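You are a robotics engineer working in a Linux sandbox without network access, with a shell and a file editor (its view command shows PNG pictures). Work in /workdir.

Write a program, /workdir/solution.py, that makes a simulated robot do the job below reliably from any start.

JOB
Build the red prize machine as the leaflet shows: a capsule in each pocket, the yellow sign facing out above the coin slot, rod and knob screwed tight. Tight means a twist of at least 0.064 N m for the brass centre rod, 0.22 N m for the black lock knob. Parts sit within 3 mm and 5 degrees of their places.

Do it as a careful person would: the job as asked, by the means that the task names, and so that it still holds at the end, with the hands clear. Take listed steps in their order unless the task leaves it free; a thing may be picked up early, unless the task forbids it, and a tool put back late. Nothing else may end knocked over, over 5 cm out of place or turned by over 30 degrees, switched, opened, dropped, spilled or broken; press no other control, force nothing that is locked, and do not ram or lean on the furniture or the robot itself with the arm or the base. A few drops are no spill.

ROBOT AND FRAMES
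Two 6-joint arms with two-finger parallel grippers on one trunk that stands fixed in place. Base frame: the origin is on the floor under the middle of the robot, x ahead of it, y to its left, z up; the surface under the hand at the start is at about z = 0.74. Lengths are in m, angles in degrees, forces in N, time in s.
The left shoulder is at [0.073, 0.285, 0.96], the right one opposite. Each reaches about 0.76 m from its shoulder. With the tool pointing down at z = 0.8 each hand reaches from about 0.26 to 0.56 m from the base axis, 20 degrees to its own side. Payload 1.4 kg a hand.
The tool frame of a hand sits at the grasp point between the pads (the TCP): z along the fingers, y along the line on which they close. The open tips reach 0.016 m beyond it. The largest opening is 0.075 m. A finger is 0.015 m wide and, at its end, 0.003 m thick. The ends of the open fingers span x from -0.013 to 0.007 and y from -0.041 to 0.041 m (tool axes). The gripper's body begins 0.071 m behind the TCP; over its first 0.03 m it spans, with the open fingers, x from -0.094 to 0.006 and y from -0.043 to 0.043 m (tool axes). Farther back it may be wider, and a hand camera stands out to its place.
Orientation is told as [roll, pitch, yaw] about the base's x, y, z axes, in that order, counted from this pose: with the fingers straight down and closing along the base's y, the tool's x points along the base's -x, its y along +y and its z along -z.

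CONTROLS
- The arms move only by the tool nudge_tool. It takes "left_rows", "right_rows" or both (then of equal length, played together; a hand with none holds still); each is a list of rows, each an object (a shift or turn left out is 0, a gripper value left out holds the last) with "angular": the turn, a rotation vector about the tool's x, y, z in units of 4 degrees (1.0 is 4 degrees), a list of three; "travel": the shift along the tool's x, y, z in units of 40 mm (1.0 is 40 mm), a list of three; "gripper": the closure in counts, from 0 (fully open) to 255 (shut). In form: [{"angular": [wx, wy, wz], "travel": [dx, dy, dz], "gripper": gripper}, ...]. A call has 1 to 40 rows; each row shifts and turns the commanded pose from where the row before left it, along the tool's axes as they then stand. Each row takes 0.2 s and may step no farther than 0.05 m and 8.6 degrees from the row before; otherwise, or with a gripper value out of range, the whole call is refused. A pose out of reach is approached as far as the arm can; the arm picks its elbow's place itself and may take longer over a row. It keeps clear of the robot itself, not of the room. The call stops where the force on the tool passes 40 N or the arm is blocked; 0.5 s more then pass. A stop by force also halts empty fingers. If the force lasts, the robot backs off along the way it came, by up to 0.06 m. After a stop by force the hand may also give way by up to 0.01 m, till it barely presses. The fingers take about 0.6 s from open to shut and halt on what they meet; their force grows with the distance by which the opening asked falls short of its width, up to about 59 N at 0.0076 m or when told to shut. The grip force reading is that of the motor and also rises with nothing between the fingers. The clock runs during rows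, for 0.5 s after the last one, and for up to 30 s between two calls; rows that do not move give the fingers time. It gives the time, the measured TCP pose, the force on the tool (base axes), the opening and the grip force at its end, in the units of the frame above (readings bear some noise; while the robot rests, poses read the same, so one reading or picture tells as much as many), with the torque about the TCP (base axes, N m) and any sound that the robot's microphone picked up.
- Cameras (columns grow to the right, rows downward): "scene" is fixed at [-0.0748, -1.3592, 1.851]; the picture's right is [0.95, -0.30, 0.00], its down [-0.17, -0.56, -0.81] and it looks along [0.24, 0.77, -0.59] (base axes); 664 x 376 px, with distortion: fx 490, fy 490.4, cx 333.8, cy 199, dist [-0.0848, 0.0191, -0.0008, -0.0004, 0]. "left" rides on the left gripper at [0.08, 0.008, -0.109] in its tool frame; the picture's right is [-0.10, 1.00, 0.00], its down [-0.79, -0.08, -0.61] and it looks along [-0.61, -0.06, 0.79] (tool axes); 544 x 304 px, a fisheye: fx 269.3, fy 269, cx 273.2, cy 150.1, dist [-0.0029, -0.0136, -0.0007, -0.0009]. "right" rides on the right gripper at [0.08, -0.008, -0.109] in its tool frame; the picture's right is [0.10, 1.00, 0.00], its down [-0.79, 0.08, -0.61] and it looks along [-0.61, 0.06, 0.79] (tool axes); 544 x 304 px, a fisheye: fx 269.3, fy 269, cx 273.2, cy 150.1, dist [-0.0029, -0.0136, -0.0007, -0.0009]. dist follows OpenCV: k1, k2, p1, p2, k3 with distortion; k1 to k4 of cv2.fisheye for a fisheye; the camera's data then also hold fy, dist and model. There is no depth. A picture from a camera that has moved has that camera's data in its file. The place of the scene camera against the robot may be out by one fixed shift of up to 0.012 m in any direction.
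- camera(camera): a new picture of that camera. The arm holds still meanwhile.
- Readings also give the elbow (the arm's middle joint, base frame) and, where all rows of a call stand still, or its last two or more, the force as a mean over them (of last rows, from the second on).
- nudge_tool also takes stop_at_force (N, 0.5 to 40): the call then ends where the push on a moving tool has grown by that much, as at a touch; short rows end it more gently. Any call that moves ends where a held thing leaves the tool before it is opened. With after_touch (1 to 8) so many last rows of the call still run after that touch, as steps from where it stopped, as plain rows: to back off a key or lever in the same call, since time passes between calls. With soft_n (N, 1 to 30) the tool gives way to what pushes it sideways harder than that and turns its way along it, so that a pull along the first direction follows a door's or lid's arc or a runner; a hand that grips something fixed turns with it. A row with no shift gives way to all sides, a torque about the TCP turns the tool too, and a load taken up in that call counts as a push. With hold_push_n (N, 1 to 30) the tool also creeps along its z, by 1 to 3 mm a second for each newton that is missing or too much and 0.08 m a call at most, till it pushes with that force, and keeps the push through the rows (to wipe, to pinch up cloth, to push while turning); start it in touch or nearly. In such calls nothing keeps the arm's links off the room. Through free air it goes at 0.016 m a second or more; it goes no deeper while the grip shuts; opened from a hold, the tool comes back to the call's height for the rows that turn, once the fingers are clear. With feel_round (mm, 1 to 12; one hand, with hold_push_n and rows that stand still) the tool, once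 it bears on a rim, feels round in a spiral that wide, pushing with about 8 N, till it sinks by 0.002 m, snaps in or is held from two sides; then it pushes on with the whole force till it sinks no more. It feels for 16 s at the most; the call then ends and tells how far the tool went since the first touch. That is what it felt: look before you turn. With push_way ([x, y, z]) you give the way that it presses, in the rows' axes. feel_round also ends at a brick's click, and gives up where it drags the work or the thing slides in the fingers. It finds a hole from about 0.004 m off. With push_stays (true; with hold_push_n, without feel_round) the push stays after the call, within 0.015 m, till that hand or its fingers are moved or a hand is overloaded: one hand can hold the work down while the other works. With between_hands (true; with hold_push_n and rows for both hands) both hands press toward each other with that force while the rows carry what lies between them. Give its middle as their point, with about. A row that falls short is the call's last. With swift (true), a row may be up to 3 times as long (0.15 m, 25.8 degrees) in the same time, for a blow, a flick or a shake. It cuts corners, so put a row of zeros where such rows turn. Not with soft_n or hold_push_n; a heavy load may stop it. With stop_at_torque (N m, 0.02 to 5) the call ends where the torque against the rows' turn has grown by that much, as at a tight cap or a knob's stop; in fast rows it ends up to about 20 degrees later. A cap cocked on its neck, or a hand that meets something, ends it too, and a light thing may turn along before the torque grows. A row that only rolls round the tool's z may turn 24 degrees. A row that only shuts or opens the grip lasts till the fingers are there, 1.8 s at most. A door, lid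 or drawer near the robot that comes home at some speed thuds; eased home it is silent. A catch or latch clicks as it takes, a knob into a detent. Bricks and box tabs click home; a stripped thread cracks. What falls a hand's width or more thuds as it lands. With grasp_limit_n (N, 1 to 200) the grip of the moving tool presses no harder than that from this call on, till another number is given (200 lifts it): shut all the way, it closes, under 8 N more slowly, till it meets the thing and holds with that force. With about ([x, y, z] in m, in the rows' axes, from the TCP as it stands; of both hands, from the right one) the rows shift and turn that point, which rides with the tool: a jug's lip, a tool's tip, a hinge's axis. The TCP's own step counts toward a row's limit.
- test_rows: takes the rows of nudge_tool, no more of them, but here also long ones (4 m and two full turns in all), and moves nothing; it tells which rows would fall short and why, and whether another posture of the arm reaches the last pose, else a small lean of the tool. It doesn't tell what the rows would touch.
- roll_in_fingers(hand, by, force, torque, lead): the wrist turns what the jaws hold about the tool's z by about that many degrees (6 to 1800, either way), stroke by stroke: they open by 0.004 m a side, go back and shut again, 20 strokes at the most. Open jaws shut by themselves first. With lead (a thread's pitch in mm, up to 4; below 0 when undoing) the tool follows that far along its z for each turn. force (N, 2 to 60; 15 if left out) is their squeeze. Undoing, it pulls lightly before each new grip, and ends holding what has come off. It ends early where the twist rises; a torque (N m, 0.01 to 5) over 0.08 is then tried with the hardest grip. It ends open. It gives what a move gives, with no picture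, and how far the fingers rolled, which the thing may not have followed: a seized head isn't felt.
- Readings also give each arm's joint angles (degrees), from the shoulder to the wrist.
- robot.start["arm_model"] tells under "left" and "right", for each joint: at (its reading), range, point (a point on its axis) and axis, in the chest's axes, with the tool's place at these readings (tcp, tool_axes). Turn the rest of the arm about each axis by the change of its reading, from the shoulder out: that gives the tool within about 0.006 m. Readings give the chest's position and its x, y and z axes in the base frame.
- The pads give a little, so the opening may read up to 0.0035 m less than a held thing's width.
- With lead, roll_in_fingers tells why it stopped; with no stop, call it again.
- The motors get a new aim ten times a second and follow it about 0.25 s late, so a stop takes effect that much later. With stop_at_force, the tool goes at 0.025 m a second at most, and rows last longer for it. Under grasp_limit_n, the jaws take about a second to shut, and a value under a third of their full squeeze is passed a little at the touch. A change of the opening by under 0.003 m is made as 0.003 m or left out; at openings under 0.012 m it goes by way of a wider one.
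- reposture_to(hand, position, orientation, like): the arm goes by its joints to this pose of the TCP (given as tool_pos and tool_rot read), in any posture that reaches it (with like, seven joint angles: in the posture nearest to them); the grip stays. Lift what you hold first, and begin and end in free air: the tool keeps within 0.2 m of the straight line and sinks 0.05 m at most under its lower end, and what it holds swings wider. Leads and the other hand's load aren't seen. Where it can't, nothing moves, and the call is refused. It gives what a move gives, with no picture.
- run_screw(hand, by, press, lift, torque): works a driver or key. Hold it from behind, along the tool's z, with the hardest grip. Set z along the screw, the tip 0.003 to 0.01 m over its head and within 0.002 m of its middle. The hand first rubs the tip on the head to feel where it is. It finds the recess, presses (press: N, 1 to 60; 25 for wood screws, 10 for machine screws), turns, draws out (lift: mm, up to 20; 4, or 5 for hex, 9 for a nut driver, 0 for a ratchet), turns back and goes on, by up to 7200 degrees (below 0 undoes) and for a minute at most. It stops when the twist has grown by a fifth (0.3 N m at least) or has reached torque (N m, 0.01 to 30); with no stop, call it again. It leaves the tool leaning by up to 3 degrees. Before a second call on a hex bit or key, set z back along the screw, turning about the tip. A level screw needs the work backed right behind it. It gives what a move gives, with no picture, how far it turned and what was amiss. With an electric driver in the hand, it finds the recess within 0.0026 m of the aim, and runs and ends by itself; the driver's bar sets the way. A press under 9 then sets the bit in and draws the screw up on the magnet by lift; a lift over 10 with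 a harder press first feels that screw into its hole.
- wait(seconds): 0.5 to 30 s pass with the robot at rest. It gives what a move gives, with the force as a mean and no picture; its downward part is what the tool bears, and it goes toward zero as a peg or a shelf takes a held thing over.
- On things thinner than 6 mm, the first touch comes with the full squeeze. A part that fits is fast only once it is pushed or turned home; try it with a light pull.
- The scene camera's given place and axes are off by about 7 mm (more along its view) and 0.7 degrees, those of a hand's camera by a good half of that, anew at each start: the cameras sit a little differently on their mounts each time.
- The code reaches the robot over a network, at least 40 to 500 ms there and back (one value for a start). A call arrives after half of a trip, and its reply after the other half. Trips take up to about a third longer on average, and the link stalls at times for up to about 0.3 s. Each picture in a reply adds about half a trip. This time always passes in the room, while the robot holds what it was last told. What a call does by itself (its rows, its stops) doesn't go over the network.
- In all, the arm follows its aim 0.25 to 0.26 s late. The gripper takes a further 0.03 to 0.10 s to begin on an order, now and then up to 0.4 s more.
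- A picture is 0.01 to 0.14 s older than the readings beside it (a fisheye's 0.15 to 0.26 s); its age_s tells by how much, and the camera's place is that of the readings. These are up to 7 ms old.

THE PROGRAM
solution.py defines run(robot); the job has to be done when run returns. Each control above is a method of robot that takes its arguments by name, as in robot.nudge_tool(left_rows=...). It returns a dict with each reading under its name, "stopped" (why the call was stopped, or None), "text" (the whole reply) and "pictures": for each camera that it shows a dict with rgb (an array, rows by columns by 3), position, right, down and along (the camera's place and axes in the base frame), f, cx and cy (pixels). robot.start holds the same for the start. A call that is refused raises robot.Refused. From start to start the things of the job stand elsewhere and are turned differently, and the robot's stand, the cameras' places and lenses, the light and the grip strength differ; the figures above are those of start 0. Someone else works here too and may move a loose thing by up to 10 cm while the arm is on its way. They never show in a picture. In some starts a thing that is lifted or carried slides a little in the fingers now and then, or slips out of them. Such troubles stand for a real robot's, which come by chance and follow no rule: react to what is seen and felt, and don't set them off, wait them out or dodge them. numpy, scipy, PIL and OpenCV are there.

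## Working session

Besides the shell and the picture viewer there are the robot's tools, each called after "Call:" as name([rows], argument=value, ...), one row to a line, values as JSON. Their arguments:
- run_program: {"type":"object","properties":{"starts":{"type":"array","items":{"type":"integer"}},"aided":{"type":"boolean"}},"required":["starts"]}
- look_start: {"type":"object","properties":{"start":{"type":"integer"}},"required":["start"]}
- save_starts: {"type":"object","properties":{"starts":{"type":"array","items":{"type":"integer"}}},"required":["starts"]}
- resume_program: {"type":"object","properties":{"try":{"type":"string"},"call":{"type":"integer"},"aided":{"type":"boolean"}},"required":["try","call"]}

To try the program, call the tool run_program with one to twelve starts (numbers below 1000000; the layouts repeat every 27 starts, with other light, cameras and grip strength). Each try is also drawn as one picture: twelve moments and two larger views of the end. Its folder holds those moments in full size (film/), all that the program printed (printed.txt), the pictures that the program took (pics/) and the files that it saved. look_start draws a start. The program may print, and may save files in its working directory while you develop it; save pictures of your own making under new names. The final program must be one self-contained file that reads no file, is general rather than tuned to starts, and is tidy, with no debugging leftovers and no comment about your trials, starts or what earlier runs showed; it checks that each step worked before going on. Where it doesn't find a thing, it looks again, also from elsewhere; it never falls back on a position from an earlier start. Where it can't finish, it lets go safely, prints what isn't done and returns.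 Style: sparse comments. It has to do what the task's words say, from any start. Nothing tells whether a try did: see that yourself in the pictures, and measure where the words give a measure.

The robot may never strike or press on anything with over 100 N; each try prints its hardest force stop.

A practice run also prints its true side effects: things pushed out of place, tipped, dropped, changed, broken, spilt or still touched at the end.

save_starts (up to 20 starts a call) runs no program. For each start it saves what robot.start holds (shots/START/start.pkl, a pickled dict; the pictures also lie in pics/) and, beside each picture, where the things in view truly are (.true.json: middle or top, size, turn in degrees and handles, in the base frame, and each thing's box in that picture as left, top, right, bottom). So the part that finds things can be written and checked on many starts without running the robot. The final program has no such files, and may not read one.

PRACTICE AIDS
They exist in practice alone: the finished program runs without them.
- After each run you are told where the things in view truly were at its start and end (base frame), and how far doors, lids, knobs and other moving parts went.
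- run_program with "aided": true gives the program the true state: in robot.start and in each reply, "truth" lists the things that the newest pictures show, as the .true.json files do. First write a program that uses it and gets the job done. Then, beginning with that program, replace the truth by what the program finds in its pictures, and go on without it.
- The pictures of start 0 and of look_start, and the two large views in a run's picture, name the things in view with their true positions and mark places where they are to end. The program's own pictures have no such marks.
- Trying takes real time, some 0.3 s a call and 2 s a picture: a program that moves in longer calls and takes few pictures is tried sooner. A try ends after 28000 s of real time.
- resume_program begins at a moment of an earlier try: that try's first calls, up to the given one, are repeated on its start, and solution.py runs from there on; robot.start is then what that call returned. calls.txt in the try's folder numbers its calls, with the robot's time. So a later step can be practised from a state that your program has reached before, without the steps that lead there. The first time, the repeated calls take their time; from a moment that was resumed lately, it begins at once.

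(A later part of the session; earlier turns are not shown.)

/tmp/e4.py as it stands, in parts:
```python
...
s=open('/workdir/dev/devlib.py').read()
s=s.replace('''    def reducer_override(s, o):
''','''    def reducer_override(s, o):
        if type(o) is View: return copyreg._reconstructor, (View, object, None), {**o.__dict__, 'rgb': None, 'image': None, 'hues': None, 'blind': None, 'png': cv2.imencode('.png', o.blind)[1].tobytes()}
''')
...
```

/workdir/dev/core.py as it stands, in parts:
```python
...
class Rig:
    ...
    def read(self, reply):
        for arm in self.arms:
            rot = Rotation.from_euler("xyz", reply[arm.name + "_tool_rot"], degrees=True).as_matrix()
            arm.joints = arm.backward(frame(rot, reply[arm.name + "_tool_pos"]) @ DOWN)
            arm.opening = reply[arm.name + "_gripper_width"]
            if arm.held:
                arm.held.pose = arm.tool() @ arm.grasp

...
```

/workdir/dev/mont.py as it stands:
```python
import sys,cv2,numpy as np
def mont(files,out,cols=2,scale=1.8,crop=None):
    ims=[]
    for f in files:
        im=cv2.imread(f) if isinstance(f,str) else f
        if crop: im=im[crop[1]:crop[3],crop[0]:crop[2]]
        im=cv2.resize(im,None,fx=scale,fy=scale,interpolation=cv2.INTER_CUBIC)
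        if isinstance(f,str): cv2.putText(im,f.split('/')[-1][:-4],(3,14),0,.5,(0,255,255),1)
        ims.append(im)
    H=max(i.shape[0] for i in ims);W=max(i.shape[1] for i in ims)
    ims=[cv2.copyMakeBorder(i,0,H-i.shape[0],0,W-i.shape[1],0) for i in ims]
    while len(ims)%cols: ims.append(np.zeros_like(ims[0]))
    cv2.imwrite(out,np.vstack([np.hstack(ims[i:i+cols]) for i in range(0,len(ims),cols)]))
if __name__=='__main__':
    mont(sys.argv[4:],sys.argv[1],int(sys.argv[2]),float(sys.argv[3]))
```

View /tmp/m.png

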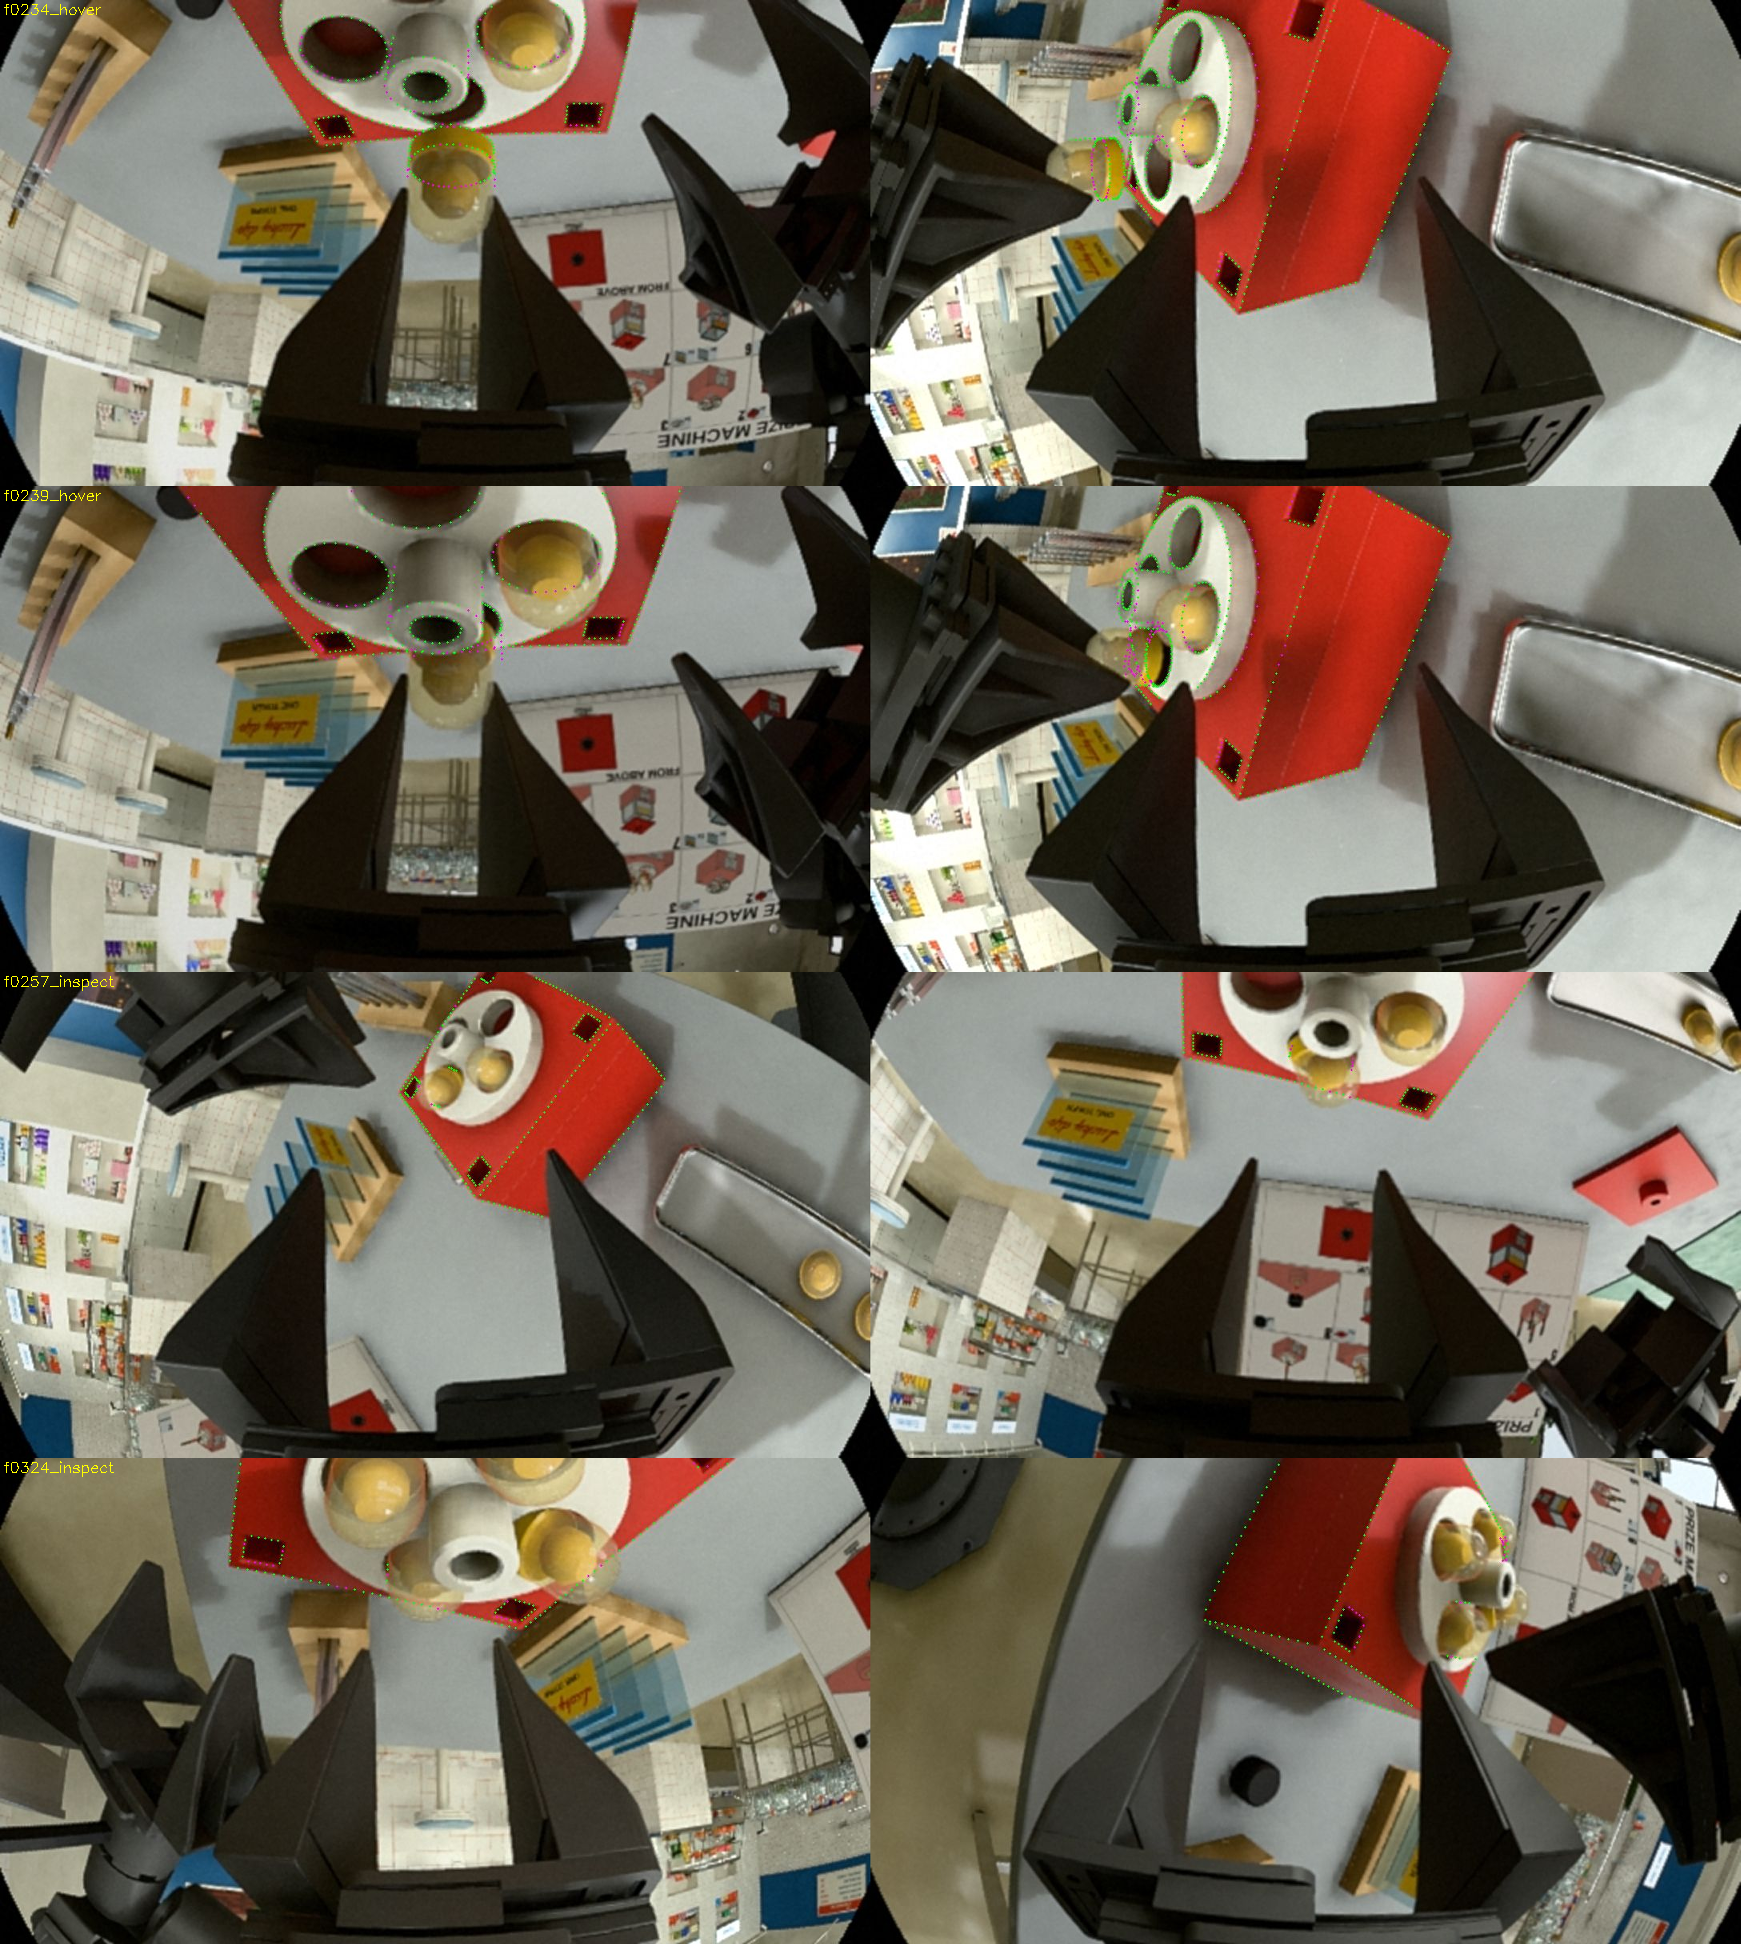

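```bash
cd /workdir && cat > dev/slips.py <<'E'
import sys,glob,re
for f in sorted(glob.glob(f'/workdir/runs/{sys.argv[1]}*/log.txt'),key=lambda s:(len(s),s)):
    L=open(f).read().split('\n'); first=False
    for i,l in enumerate(L):
        w=l.split()
        if len(w)>1 and w[1]=='fetch': first=True
        if len(w)>1 and w[1]=='slip':
            sc=[(float(a),float(b)) for a,b in re.findall(r'(-?\d+)\((-?\d+)\)',l)]
            k=max(range(len(sc)),key=lambda j:sc[j][0]); h=L[i+1].split()
            e=[float(x) for x in h[h.index('err')+1:h.index('err')+4]] if 'err' in h else None
            if h[1]=='hover' and (abs(sc[k][1])>4 or (first and h[2]!='knob' and (e is None or abs(e[2])>3))): print(f.split('/')[-2][9:],'F' if first else '-',w[0],' '.join(w[2:]),h[2],e)
            first=False
E
python3 dev/slips.py 028 | cut -c1-140
```

```text
7 - #652 18(1) 34(7) 46(8) 3(14) 12(16) -12(27) pane [2.4, -1.6, 1.3]
8 - #327 5(-0) 4(7) 7(13) -0(15) capsule [1.4, -1.3, 12.5]
8 - #332 -11(5) -21(7) 10(10) -7(15) capsule None
8 - #510 38(1) 40(9) 31(10) 35(14) 28(18) 29(23) post [-0.7, 0.6, 8.6]
11 - #310 -11(-0) -17(7) -1(11) -4(15) capsule [-0.4, -1.7, 17.4]
11 - #316 -5(7) -15(8) 3(12) -6(15) capsule None
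12 - #450 -16(1) 8(10) 7(10) -6(15) capsule [-0.0, -1.7, 15.8]
12 - #456 -18(4) 16(10) 16(10) -8(15) capsule None
12 - #462 -32(1) -21(6) 17(12) -9(15) capsule None
12 - #495 -1(-0) 5(6) 6(12) -4(15) capsule [-2.5, 0.3, 10.3]
12 - #498 -15(-5) -5(8) 3(11) -5(15) capsule None
12 - #504 -21(-2) -16(6) 10(13) -10(15) capsule None
12 - #631 2(0) -8(5) 8(13) -1(15) -3(20) -1(24) rod None
13 - #680 35(-0) 64(6) 64(7) 18(13) 24(14) -4(27) pane [0.2, 0.6, 0.4]
15 F #710 32(-1) 28(3) 28(8) 8(17) 39(20) 45(22) rod [-0.4, -0.2, -0.3]
17 - #239 6(0) -4(7) 12(11) 1(15) capsule [-1.7, -0.6, 10.6]
17 - #244 -29(-2) 3(10) 2(10) -5(15) capsule [-2.5, -3.4, 18.6]
17 - #247 -6(5) -10(5) 3(11) -5(15) capsule None
17 F #568 31(-1) 30(6) 32(10) 57(16) 38(19) 42(23) post [0.3, -0.4, -0.4]
17 - #615 44(-0) 45(9) 32(10) 32(15) 31(21) 31(25) post [-0.2, -0.3, 8.4]
21 - #160 3(-0) 4(6) 5(7) -0(15) capsule [0.7, 0.1, 6.4]
21 - #163 -6(0) -26(5) 12(11) -3(15) capsule [-0.9, 0.1, 17.7]
21 F #517 41(1) 38(5) 41(10) 54(17) 60(18) 47(21) post [0.5, 0.1, -1.1]
```

```bash
cd /workdir && awk '/ck posts/{f=1} f' runs/028_start7/log.txt | grep -v 'slip' | cut -c1-120 | sed -n '1,34p'; echo; awk '/ck rod/{f=1} f' runs/028_start17/log.txt | grep -v 'slip' | cut -c1-120 | sed -n '1,24p'
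```

```text
[ck posts call 496 t=1365 cpu=65]
#499 confirm sign pane 0.76/138 err 1.6 -2.3 0.0 tilt 3
#501 confirm pane 0.81/99 err 5.2 -4.6 -0.0 tilt 3
#501 fetch pane right tilt 20
#505 confirm pane 0.97/123 err 3.4 -1.7 -0.0 tilt 3
#516 hover pane 0.69/40 0.82/108 2.3 -0.6 128.7 0.2 -0.3 -0.0 err 0.8 0.1 0.3 tilt 0
#523 hover pane 0.70/41 0.80/104 -0.2 -1.5 105.7 -0.5 0.1 -0.4 err 1.1 -0.6 0.3 tilt 1
#526 hover pane 0.75/44 0.77/100 0.0 0.3 103.2 0.2 -0.1 0.2 err 1.0 -0.7 -0.2 tilt 0
#527 low 94.2 -2.2 -2.4 98.7 -0.5 0.6 -0.2
#528 low 85.2 -3.1 -2.5 97.6 -0.9 1.4 -0.2
#532 hover pane 0.69/40 0.81/106 -0.6 0.7 109.7 0.0 0.3 -0.3 err 0.2 -0.3 0.3 tilt 1
#537 hover pane 0.70/41 0.77/100 0.0 -0.6 103.5 -0.2 -0.1 0.0 err 1.0 -0.3 0.5 tilt 1
#538 low 94.5 -1.8 -1.2 98.6 -0.3 0.5 -0.1
#539 low 85.5 -3.0 -1.4 97.5 -1.0 1.3 0.0
#545 hover pane 0.71/41 0.87/115 -0.5 0.4 110.5 -0.1 0.6 -0.0 err 0.8 -0.3 -0.5 tilt 1
#549 hover pane 0.69/40 0.86/113 0.3 0.8 103.5 0.2 -0.1 -0.0 err 0.6 -0.4 -0.5 tilt 0
#552 hover pane 0.71/41 0.86/114 -0.0 0.2 103.5 -0.1 -0.1 -0.5 err 1.0 -0.9 -0.5 tilt 0
#553 low 94.5 -2.9 -2.1 99.1 -0.5 0.6 -0.1
#554 low 85.5 -4.1 -2.3 98.1 -1.4 1.6 -0.2
#558 hover pane 0.70/41 0.89/117 -0.8 -0.9 110.1 -0.2 0.4 -0.4 err 0.2 -1.1 -0.1 tilt 1
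#562 hover pane 0.71/42 0.86/114 -0.0 -0.6 103.7 -0.1 0.0 -0.1 err 0.8 -1.3 0.3 tilt 1
#563 low 94.7 0.0 0.6 94.7 0.2 -0.0 -0.4
#564 low 85.7 0.1 -0.0 84.9 0.1 -0.1 -0.1
#565 low 68.9 0.7 0.4 67.5 0.3 -0.3 -0.2
#566 low 51.5 1.1 0.7 50.6 0.2 -0.2 -0.1
#567 low 34.6 0.4 1.2 34.4 0.2 -0.1 -0.2
#568 low 18.4 0.4 1.0 20.2 0.1 -0.0 -0.2
#569 low 2.4 -0.4 0.6 6.9 0.0 0.3 -0.3
#570 low -3.0 -0.2 0.6 1.2 -0.1 0.2 -0.3
#571 low -7.0 -0.6 0.9 0.2 -0.1 0.3 -0.4
#576 inspect pane 0.88/80 0.75/63 0.3 -1.6 0.8 -1.0 0.2 0.5 err 0.3 0.9 -0.8 tilt 0
#579 confirm pane 0.87/106 err 2.4 -1.7 0.0 tilt 3
#579 fetch pane right tilt 20
#583 confirm pane 0.88/109 err 1.5 -0.4 -0.0 tilt 3

[ck rod call 441 t=1039 cpu=56]
#443 confirm post 0.84/73 err 2.3 -2.9 0.3 tilt 0
#443 fetch post right tilt 30
#447 confirm post 0.89/69 err 1.0 -3.0 0.3 tilt 0
#457 hover post 0.81/77 0.91/77 2.6 -0.4 59.4 0.7 -0.5 0.9 err 1.6 -0.2 -1.1 tilt 1
#464 hover post 0.83/78 0.91/74 -0.8 1.2 27.6 0.1 -0.0 -0.1 err 2.0 0.2 -0.3 tilt 0
#468 hover post 0.79/75 0.89/75 0.6 0.6 27.8 0.2 -0.2 -0.1 err 0.7 0.2 -0.5 tilt 0
#472 hover post 0.79/74 0.90/77 0.0 -0.6 27.8 -0.2 -0.0 0.1 err 1.5 -0.2 -0.5 tilt 0
#473 low 18.8 0.4 0.2 22.9 0.3 -0.0 -0.1
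#474 low 9.8 0.3 0.5 22.5 0.4 -0.3 0.0
#478 hover post 0.83/78 0.91/78 2.1 1.2 36.7 0.1 -0.3 0.5 err 1.1 0.7 -0.4 tilt 0
#484 hover post 0.83/79 0.88/75 -0.5 0.6 28.4 0.1 -0.0 -0.2 err 1.6 0.4 -0.1 tilt 0
#487 hover post 0.78/74 0.87/74 -0.0 0.4 27.7 0.3 -0.2 -0.2 err 1.0 0.6 -0.4 tilt 0
#488 low 18.7 0.5 0.6 23.2 0.0 0.0 -0.2
#489 low 9.7 -0.1 -0.1 22.3 0.3 -0.4 -0.0
#495 hover post 0.84/80 0.79/63 1.3 0.2 36.0 0.4 -0.9 -1.2 err 1.3 0.1 -0.7 tilt 1
#502 hover post 0.77/73 0.82/66 -0.9 0.2 27.5 -0.2 -0.0 -0.2 err 0.7 -0.1 -0.2 tilt 0
#506 hover post 0.79/74 0.82/66 0.2 0.2 28.8 0.1 -0.1 -0.0 err 1.0 -0.1 -0.5 tilt 0
#507 low 19.8 0.0 -0.1 20.3 -0.0 -0.2 -0.1
#508 low 10.8 0.3 -0.4 11.6 -0.0 -0.2 -0.1
#509 low -3.0 0.2 -0.3 0.9 -0.0 -0.2 -0.1
#514 inspect post 0.93/76 0.95/111 0.4 -0.5 1.6 0.1 -0.1 0.1 err 1.7 0.2 -1.3 tilt 0
#517 confirm post 0.53/59 err 3.0 -4.4 0.3 tilt 0
#517 fetch post right tilt 20
```

```bash
cd /workdir && grep -n "hover post" runs/028_start8/log.txt | awk '{print $1}' | tr '\n' ' ' | cut -c1-300; R=runs/028_start17; python3 dev/mont.py /tmp/m.png 1 0.8 $R/f0472_hover.jpg runs/028_start7/f0526_hover.jpg runs/028_start8/f0510_hover.jpg
```

```text
171:#488 172:#495 173:#499 174:#504 178:#510 179:#513 180:#516 181:#522 190:#546 191:#551 192:#557 193:#562 197:#568 198:#573 202:#581 203:#585 204:#590 213:#614 214:#621 218:#627 219:#630 223:#638 224:#641 233:#668 234:#673 235:#677 239:#683 240:#686 241:#690 245:#698 246:#701 247:#706 251:#712 252
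```

View /tmp/m.png

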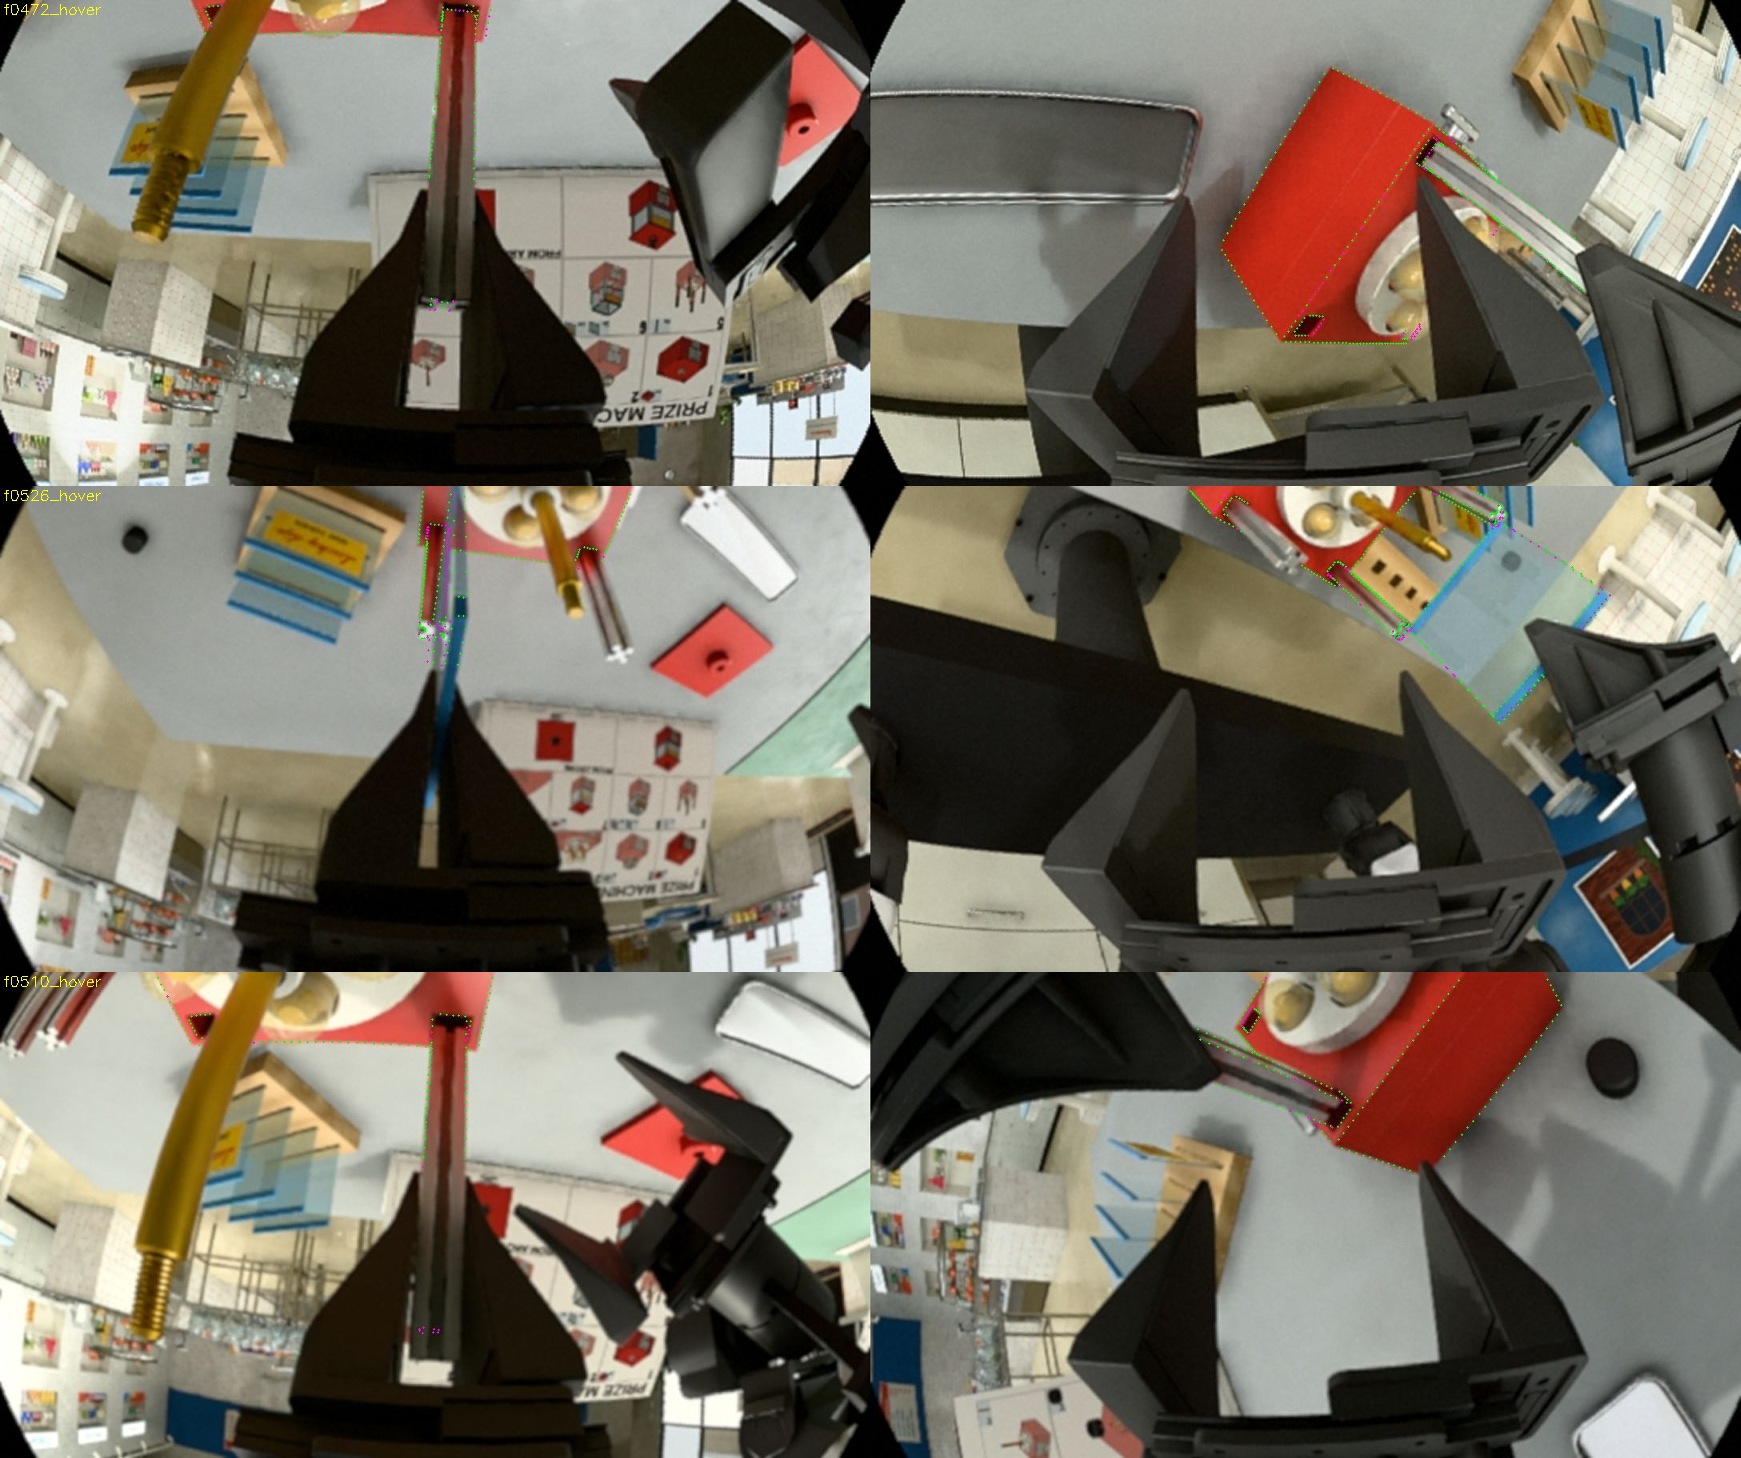

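```bash
cd /workdir && cat > dev/stat.py <<'E'
import sys,glob,re,numpy as np,collections
np.set_printoptions(suppress=True,precision=2,linewidth=200)
for run in sys.argv[1:]:
    D=collections.defaultdict(list)
    for f in sorted(glob.glob(f'/workdir/runs/{run}*/log.txt')):
        L=[l.split() for l in open(f) if l.startswith('#')]; L=[w for w in L if w[1] not in ('slip',)]
        k=0; nh=0
        for i,w in enumerate(L):
            if w[1]=='fetch': k=0; nh=0
            if w[1]=='hover': nh+=1
            if w[1]=='hover' and i+1<len(L) and L[i+1][1]=='low':
                j=i+1
                while j<len(L) and L[j][1]=='low': j+=1
                ok=j<len(L) and L[j][1] in('inspect','stroke')
                if 'err' in w and k<3:
                    e=w.index('err'); D[w[2].replace('sign','pane')].append([ok,k,nh]+[float(x) for x in w[e-6:e]]+[float(x) for x in w[e+1:e+4]]+[float(x) for x in L[i+1][3:9]])
                k+=1; nh=0
    for p,v in D.items():
        v=np.array(v); rms=lambda a:np.sqrt((a**2).mean(0))
        print(run,'%-8s'%p,len(v),'first ok %.2f'%v[v[:,1]==0,0].mean(),'hovers %.1f'%v[:,2].mean(),'off',rms(v[:,[3,4,6,7,8]]),'err',rms(v[:,9:12]),'ez %.1f'%np.median(v[:,11]),'low1 ok',rms(v[v[:,0]==1][:,[12,13,17]]))
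E
python3 dev/stat.py 027 028
```

```text
027 wheel    15 first ok 0.83 hovers 2.9 off [0.36 0.32 0.14 0.13 0.15] err [0.56 0.52 0.35] ez 0.2 low1 ok [0.52 0.46 0.12]
027 capsule  45 first ok 0.98 hovers 2.9 off [0.4  0.32 0.23 0.36 0.18] err [0.55 0.74 0.87] ez -0.6 low1 ok [0.58 0.71 0.13]
027 rod      13 first ok 0.91 hovers 3.1 off [1.15 2.08 0.47 0.46 0.15] err [3.43 0.57 8.18] ez -1.0 low1 ok [0.33 0.7  0.1 ]
027 post     38 first ok 0.97 hovers 3.1 off [0.37 0.33 0.18 0.21 0.16] err [0.67 0.57 0.59] ez -0.5 low1 ok [0.53 0.48 0.13]
027 pane     31 first ok 0.79 hovers 2.7 off [0.38 0.38 0.17 0.26 0.21] err [0.85 0.84 1.43] ez 0.4 low1 ok [0.84 0.74 0.16]
027 lid      6 first ok 0.80 hovers 2.8 off [0.53 0.36 0.36 0.28 0.11] err [0.49 0.76 0.84] ez -0.7 low1 ok [0.9  1.04 0.2 ]
028 wheel    13 first ok 0.91 hovers 3.0 off [0.36 0.26 0.14 0.14 0.15] err [0.62 0.51 0.53] ez 0.2 low1 ok [0.56 0.33 0.1 ]
028 capsule  42 first ok 0.93 hovers 3.1 off [0.52 0.35 0.73 0.84 0.21] err [0.71 0.54 2.79] ez -0.3 low1 ok [0.61 0.61 0.13]
028 rod      16 first ok 0.75 hovers 3.1 off [1.91 2.11 0.33 0.5  0.12] err [0.62 1.11 1.94] ez -1.0 low1 ok [0.59 0.8  0.07]
028 post     55 first ok 0.69 hovers 2.9 off [0.45 0.52 0.21 0.27 0.17] err [0.74 1.15 1.87] ez -0.5 low1 ok [0.55 0.44 0.13]
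028 pane     56 first ok 0.70 hovers 3.1 off [1.02 0.89 0.23 0.26 0.22] err [1.16 1.02 1.52] ez -0.1 low1 ok [1.94 1.29 0.13]
028 lid      12 first ok 0.75 hovers 2.6 off [0.49 0.53 0.17 0.19 0.16] err [1.1  0.87 1.37] ez -1.4 low1 ok [0.66 0.81 0.09]
028 knob     1 first ok 1.00 hovers 2.0 off [0.  0.2 0.3 0.2 0. ] err [0.7 1.5 1.5] ez -1.5 low1 ok [0.1 1.  0.2]
```

```bash
cd /workdir && R=runs/028_start12; grep -c camera $R/calls.txt; ls $R/pics/*.png | wc -l; ls $R/pics/*.png | sed -n '4,12p' | tr '\n' ' '; grep camera $R/calls.txt | head -8 | tr '\n' ' '; cat $R/pics/769_right.json | head -c 600; ls $R/s*.pkl | wc -l; cp dev/core.py dev/core028.py; grep -v 'slip\|tug' $R/log.txt | awk '/ck capsules/{f=1} f' | head -40 | cut -c1-150
```

```text
151
154
runs/028_start12/pics/003_right.png runs/028_start12/pics/006_right.png runs/028_start12/pics/008_right.png runs/028_start12/pics/011_right.png runs/028_start12/pics/013_right.png runs/028_start12/pics/016_right.png runs/028_start12/pics/018_right.png runs/028_start12/pics/021_right.png runs/028_start12/pics/024_right.png 3 5.0 s camera 5 9.7 s camera 7 13.1 s camera 9 21.6 s camera 11 25.2 s camera 13 28.5 s camera 15 32.6 s camera 17 35.4 s camera {"position": [0.3067, -0.1056, 1.0387], "right": [0.2492, 0.9634, 0.0988], "down": [0.7064, -0.2506, 0.662], "along": [0.6625, -0.0952, -0.7431], "f": 269.3, "cx": 273.2, "cy": 150.1, "fy": 269.0, "dist": [-0.0029, -0.0136, -0.0007, -0.0009], "model": "fisheye", "age_s": 0.235}17
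[ck capsules call 585 t=1421 cpu=78]
#588 confirm rod 0.62/57 err 3.1 5.6 -4.5 tilt 0
#588 fetch rod right tilt 20
#592 confirm rod 0.36/21 err 1.0 0.4 -4.5 tilt 0
#592 trouble the rod is not under the hand
#594 confirm rod 0.54/41 err 7.4 1.8 -4.5 tilt 0
#594 fetch rod right tilt 20
#597 confirm rod 0.50/38 err 7.9 -2.0 -4.5 tilt 0
#608 hover rod 0.27/21 0.68/44 -3.9 -9.1 39.6 -2.7 2.5 -0.1 err -1.8 3.3 13.5 tilt 1
#614 hover rod 0.48/40 0.66/39 1.1 1.7 38.5 1.6 -1.1 -0.3 err -0.9 4.0 4.6 tilt 3
#618 hover rod 0.45/39 0.55/31 -3.5 -0.2 30.8 0.0 2.7 0.2 err -0.6 4.0 5.2 tilt 2
#621 hover rod 0.47/40 0.62/36 1.9 0.2 32.2 0.1 -1.6 -0.1 err -1.1 4.0 5.8 tilt 5
#622 low 23.2 -0.6 0.5 22.9 0.2 0.1 -0.1
#623 low 13.9 -0.6 0.6 16.5 0.3 0.2 -0.0
#624 low -2.1 -0.0 0.7 15.9 -0.4 -0.9 0.0
#628 hover rod 0.52/44 0.68/40 2.2 -0.4 37.1 -0.2 -2.1 -0.2 err -0.8 4.0 6.9 tilt 4
#631 hover rod 0.47/39 0.59/32 -0.4 -0.3 18.2 0.0 -0.1 -0.0
#632 low 2.2 -0.3 -0.3 4.8 0.0 -0.0 -0.0
#633 low -3.0 0.3 0.1 2.2 -0.1 -0.2 -0.1
#634 low -7.0 0.3 0.1 1.9 -0.1 -0.2 -0.1
#635 low -11.0 0.2 -0.2 2.0 -0.4 -0.6 -0.1
#645 stroke 169.8 13.3 0.0 -114.8 0.0 0.0
  #659 nudge_tool heard: thud, thud
#659 trouble the rod does not come tight
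#661 confirm rod 0.14/12
#663 base base 0.95/182 err 0.0 0.0 0.0 tilt 0
#665 confirm rod 0.16/15
#667 base base 0.84/168 err -0.0 0.0 0.0 tilt 0
#669 confirm rod 0.19/17
#671 base base 0.95/177 err 0.0 0.0 0.0 tilt 0
#673 confirm rod 0.15/13
#675 base base 0.94/164 err 0.0 0.0 0.0 tilt 0
#675 trouble the rod is not to be seen
#677 confirm rod 0.15/13
#679 base base 0.91/156 err 0.0 -0.0 0.0 tilt 0
#681 confirm rod 0.15/13
#683 base base 0.86/150 err -0.0 -0.0 0.0 tilt 0
#685 confirm rod 0.19/16
#687 base base 0.86/156 err 0.0 0.0 0.0 tilt 0
#689 confirm rod 0.16/14
```

```bash
cd /workdir && R=runs/028_start12; grep 'spot\|drag\|base base' $R/log.txt | head -22 | cut -c1-120; python3 dev/mont.py /tmp/m.png 3 0.5 $R/f0588_confirm.jpg $R/f0592_confirm.jpg $R/f0597_confirm.jpg; grep tug $R/log.txt | sed -n '20,50p' | cut -d' ' -f1,3-11 | paste - - 
```

```text
#50 spot 0.84 lid 0.85/235 0.92/224 0.90/248 0.83/179
#50 spot 0.92 wheel 0.92/204 0.96/243 0.84/234 0.88/265
#50 spot 0.69 knob 0.84/90 0.76/75
#50 spot 0.84 capsule tray 0.72/276 0.83/318 0.74/211 0.88/235
#50 spot 1.04 post rack 0.59/394 0.76/339 0.64/353 0.76/210
#50 spot 1.10 pane rack 0.90/143 0.81/86 0.94/76 0.90/98
#71 base base 0.91/268 err 0.0 0.0 -0.0 tilt 0
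#71 drag base right tilt 50: 14 of 14
#129 base base 0.87/222 err 0.0 -0.0 -0.0 tilt 0
#129 drag base right tilt 20: 10 of 10
#176 base base 0.91/268 err 0.0 0.0 0.0 tilt 0
#176 drag base right tilt 30: 9 of 9
#215 base base 0.90/197 err 0.0 0.0 -0.0 tilt 0
#215 drag base right tilt 20: 10 of 10
#307 base base 0.92/261 err 0.0 0.0 0.0 tilt 0
#307 drag base right tilt 30: 9 of 9
#349 base base 0.91/232 err -0.0 0.0 0.0 tilt 0
#349 drag base right tilt 20: 3 of 3
#369 base base 0.93/213 err 0.0 -0.0 0.0 tilt 0
#663 base base 0.95/182 err 0.0 0.0 0.0 tilt 0
#667 base base 0.84/168 err -0.0 0.0 0.0 tilt 0
#671 base base 0.95/177 err 0.0 0.0 0.0 tilt 0
#98 1.45 4.6 7 -0.0 0.0 -11.3 0.3 0.6 -0.0	#99 1.45 6.2 7 0.0 0.0 -11.9 0.5 0.4 -0.0
#100 1.44 6.4 8 0.0 0.0 -11.9 0.5 0.4 -0.0	#101 1.43 6.1 8 0.0 0.0 -11.1 0.5 0.3 -0.0
#102 1.43 5.9 8 -0.0 0.0 -11.4 0.2 0.1 -0.0	#103 1.44 6.0 9 0.0 0.0 -11.2 0.6 0.2 -0.0
#104 1.44 6.0 9 0.0 0.0 -11.3 0.4 0.4 -0.0	#105 1.47 4.7 10 0.0 0.0 -10.7 0.5 1.3 -0.0
#106 1.48 5.4 10 0.0 0.0 -11.0 0.1 0.9 0.0	#107 1.47 6.3 10 0.0 0.0 -10.6 0.5 0.9 -0.0
#108 1.47 6.3 11 -0.0 0.0 -10.6 0.3 0.4 -0.0	#109 1.45 6.8 11 0.0 0.0 -10.5 0.8 0.3 -0.0
#110 1.45 6.0 11 -0.0 0.0 -10.5 0.5 0.6 -0.0	#111 1.44 6.3 12 0.0 0.0 -9.2 1.4 0.8 -0.0
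#112 1.47 4.7 12 0.0 -0.0 -9.7 1.0 0.5 -0.0	#113 1.49 5.3 12 0.0 0.0 -7.9 1.4 0.3 -0.0
#114 1.45 7.5 12 -0.0 0.0 -8.3 1.0 0.4 -0.0	#115 1.46 5.6 13 0.0 -0.0 -10.0 0.2 0.5 -0.0
#116 1.43 7.4 13 -0.0 0.0 -8.5 1.1 0.4 -0.0	#117 1.41 6.6 -1 0.0 0.0 -11.1 -0.1 0.8 0.0
#118 1.26 43.0 -1 0.0 -0.0 1.8 4.6 -0.6 -0.0	#119 1.11 13.3 -1 0.0 0.0 -2.2 0.6 1.0 -0.0
#120 1.23 1.1 -1 0.0 -0.0 -1.9 1.0 0.4 -0.0	#121 1.32 2.5 -1 -0.0 0.0 -2.5 0.5 0.1 -0.0
#122 1.31 6.3 -1 0.0 0.0 -2.3 -0.1 0.0 -0.0	#123 1.26 7.9 -1 0.0 0.0 -2.2 -0.2 0.2 0.0
#124 1.26 6.0 -1 0.0 -0.0 -2.1 -0.2 0.1 0.0	#137 0.79 2.4 1 -0.0 -0.0 -0.3 0.1 -0.2 0.0
#138 0.84 4.0 1 0.0 0.0 0.2 -0.0 0.2 0.0	#139 0.91 3.0 1 -0.0 0.0 -0.2 0.2 -0.1 0.0
#140 0.96 4.4 1 0.0 0.0 -0.1 0.2 -0.1 0.0	
```

View /tmp/m.png

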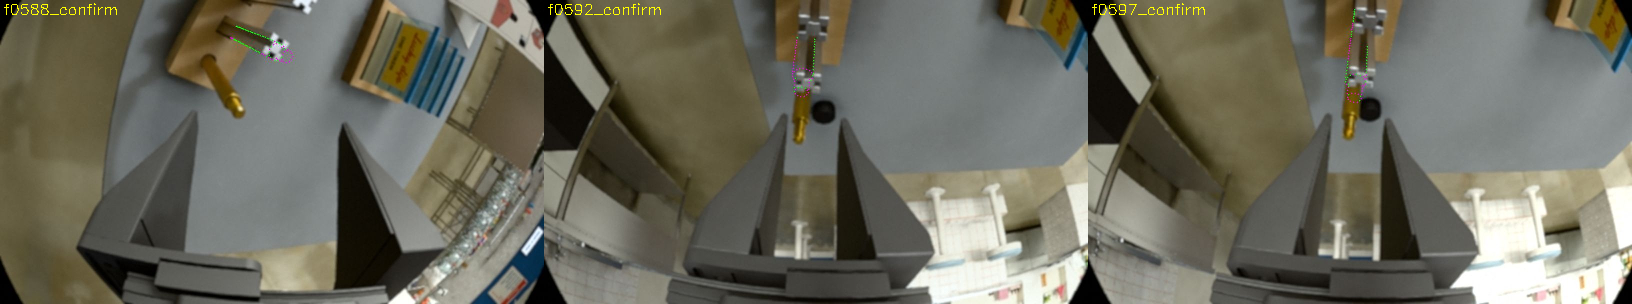

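```bash
cd /workdir && cat > dev/tugs.py <<'E'
import sys,glob,numpy as np
what=sys.argv[1]
for f in sorted(sum([glob.glob(f'/workdir/runs/{a}*/log.txt') for a in sys.argv[2:]],[]),key=lambda s:(int(s.split('start')[1].split('/')[0]),s)):
    D=[]
    for l in open(f):
        w=l.split()
        if len(w)>1 and w[1]=='drag': D.append([w,[]])
        if len(w)>1 and w[1]=='tug': D[-1][1].append([float(x) for x in w[2:11]])
    out=[]
    for w,v in D:
        if w[2]==what and v:
            v=np.array(v); out.append('%s %s%s n%d p%.2f z%.0f/%.0f j%.0f'%(w[0],w[-6][0],w[-4],len(v),np.median(v[:,0]),v[:,5].min(),v[:,5].max(),v[:,1].max()))
    if out: print(f.split('/')[-2],' | '.join(out))
E
python3 dev/tugs.py base 027 028; grep 'tug\|stopped' runs/028_start10/log.txt | head -20 | cut -c1-70; grep -n "weigh\|kg" dev/*.py | head -5
```

```text
027_start0 #54 r10: n19 p0.94 z1/3 j8
028_start0 #53 r10: n20 p1.02 z0/2 j7
027_start1 #52 r10: n30 p0.99 z-2/2 j7
027_start2 #53 r10: n23 p1.07 z1/2 j8
027_start5 #70 r30: n40 p1.29 z-14/1 j11 | #122 r10: n12 p1.21 z-1/-0 j9
028_start5 #74 r30: n39 p1.31 z-13/2 j14 | #125 r10: n11 p1.18 z-3/-1 j9
027_start6 #53 r10: n17 p1.15 z-2/0 j14
027_start7 #52 l10: n16 p1.25 z-0/1 j12
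028_start7 #52 l10: n15 p1.22 z-1/-0 j8
027_start8 #76 l40: n43 p1.27 z-1/1 j12
028_start8 #70 l40: n45 p1.29 z-2/1 j12
027_start9 #54 l10: n32 p0.98 z-2/0 j9
027_start10 #53 l60: n17 p0.92 z-1/1 j8 | #111 l70: n70 p1.24 z-3/3 j9
028_start10 #72 r50: n13 p0.92 z-2/-0 j34 | #98 l50: n10 p0.91 z-3/2 j23 | #127 l50: n24 p1.13 z-16/-2 j29 | #171 l40: n21 p1.04 z-1/2 j13 | #207 r60: n7 p0.83 z-14/-0 j6 | #229 r60: n7 p0.82 z-13/0 j6 | #253 r60: n6 p0.74 z-7/0 j10 | #274 r60: n7 p0.80 z-10/0 j6
027_start11 #73 r40: n47 p1.28 z-13/2 j11 | #131 r10: n11 p1.13 z-1/1 j10
028_start11 #75 r40: n27 p1.22 z-2/4 j11 | #113 r20: n32 p1.15 z-6/1 j11
028_start12 #71 r50: n46 p1.37 z-12/2 j43 | #129 r20: n35 p0.99 z-0/4 j11 | #176 r30: n28 p0.96 z0/4 j9 | #215 r20: n80 p0.86 z-0/4 j13 | #307 r30: n30 p0.97 z-2/2 j10 | #349 r20: n9 p1.19 z-2/-0 j10
028_start13 #56 r30: n30 p1.33 z-11/3 j8 | #97 r10: n10 p1.10 z-1/1 j13
028_start15 #52 l20: n20 p1.29 z-9/1 j29 | #84 l10: n10 p1.20 z-1/0 j10
028_start17 #53 r10: n19 p0.97 z0/2 j6 | #83 r10: n13 p0.99 z1/2 j8
028_start21 #53 r30: n17 p1.10 z1/3 j13
028_start26 #82 l30: n116 p0.84 z-3/1 j13
#80 tug 0.71 5.6 1 0.0 0.0 -0.7 0.3 0.0 0.0
#81 tug 0.83 1.0 1 0.0 -0.0 -0.7 0.8 0.1 0.0
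#82 tug 0.86 4.9 1 0.0 0.0 -1.4 0.5 0.2 -0.0
#83 tug 0.88 4.9 2 -0.0 -0.0 -1.3 0.5 0.7 -0.0
#84 tug 0.92 4.5 2 -0.0 0.0 -1.8 0.5 0.7 -0.0
#85 tug 0.87 8.0 2 0.0 -0.0 -1.5 0.2 0.9 -0.0
#86 tug 0.96 2.5 3 0.0 0.0 -1.3 0.8 0.4 -0.0
#87 tug 0.95 6.5 3 0.0 0.0 -1.2 0.6 0.7 -0.0
#88 tug 0.96 5.5 3 0.0 -0.0 -0.5 0.3 0.4 -0.0
#89 tug 1.01 4.2 4 0.0 0.0 -0.6 0.6 0.9 -0.0
#90 tug 0.97 7.6 4 0.0 -0.0 -0.5 0.6 1.0 -0.0
#91 tug 0.97 5.9 5 0.0 -0.0 -1.1 0.9 1.3 -0.0
  #92 nudge_tool stopped in row 4 (right hand): the held thing left th
#92 tug 0.82 34.5 5 0.0 -0.0 -1.2 -2.3 -3.2 0.0
#106 tug 0.71 5.8 1 0.0 0.0 1.4 0.5 0.4 0.0
#107 tug 0.79 2.5 1 0.0 0.0 2.1 0.7 0.3 -0.0
#108 tug 0.87 2.8 2 0.0 -0.0 1.0 0.7 0.2 -0.0
#109 tug 0.90 5.2 2 0.0 0.0 2.0 0.6 -0.2 -0.0
#110 tug 0.91 5.3 2 -0.0 0.0 1.5 0.3 -0.4 0.0
#111 tug 0.96 4.3 3 0.0 0.0 1.0 0.7 -0.1 -0.0
dev/core.py:245:        return self.strain(q, apply(self.tool(q) @ self.grasp, self.held.shape.middle), UP * self.held.shape.weight)
dev/core.py:339:    def __init__(self, name, edges, solids, weight=0.0):
dev/core.py:340:        self.name, self.edges, self.solids, self.weight = name, np.vstack(edges), solids, weight
dev/core.py:533:    weight = peaks * np.exp(-0.5 * (gap / width) ** 2)
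dev/core.py:534:    total = weight.sum(1)
```

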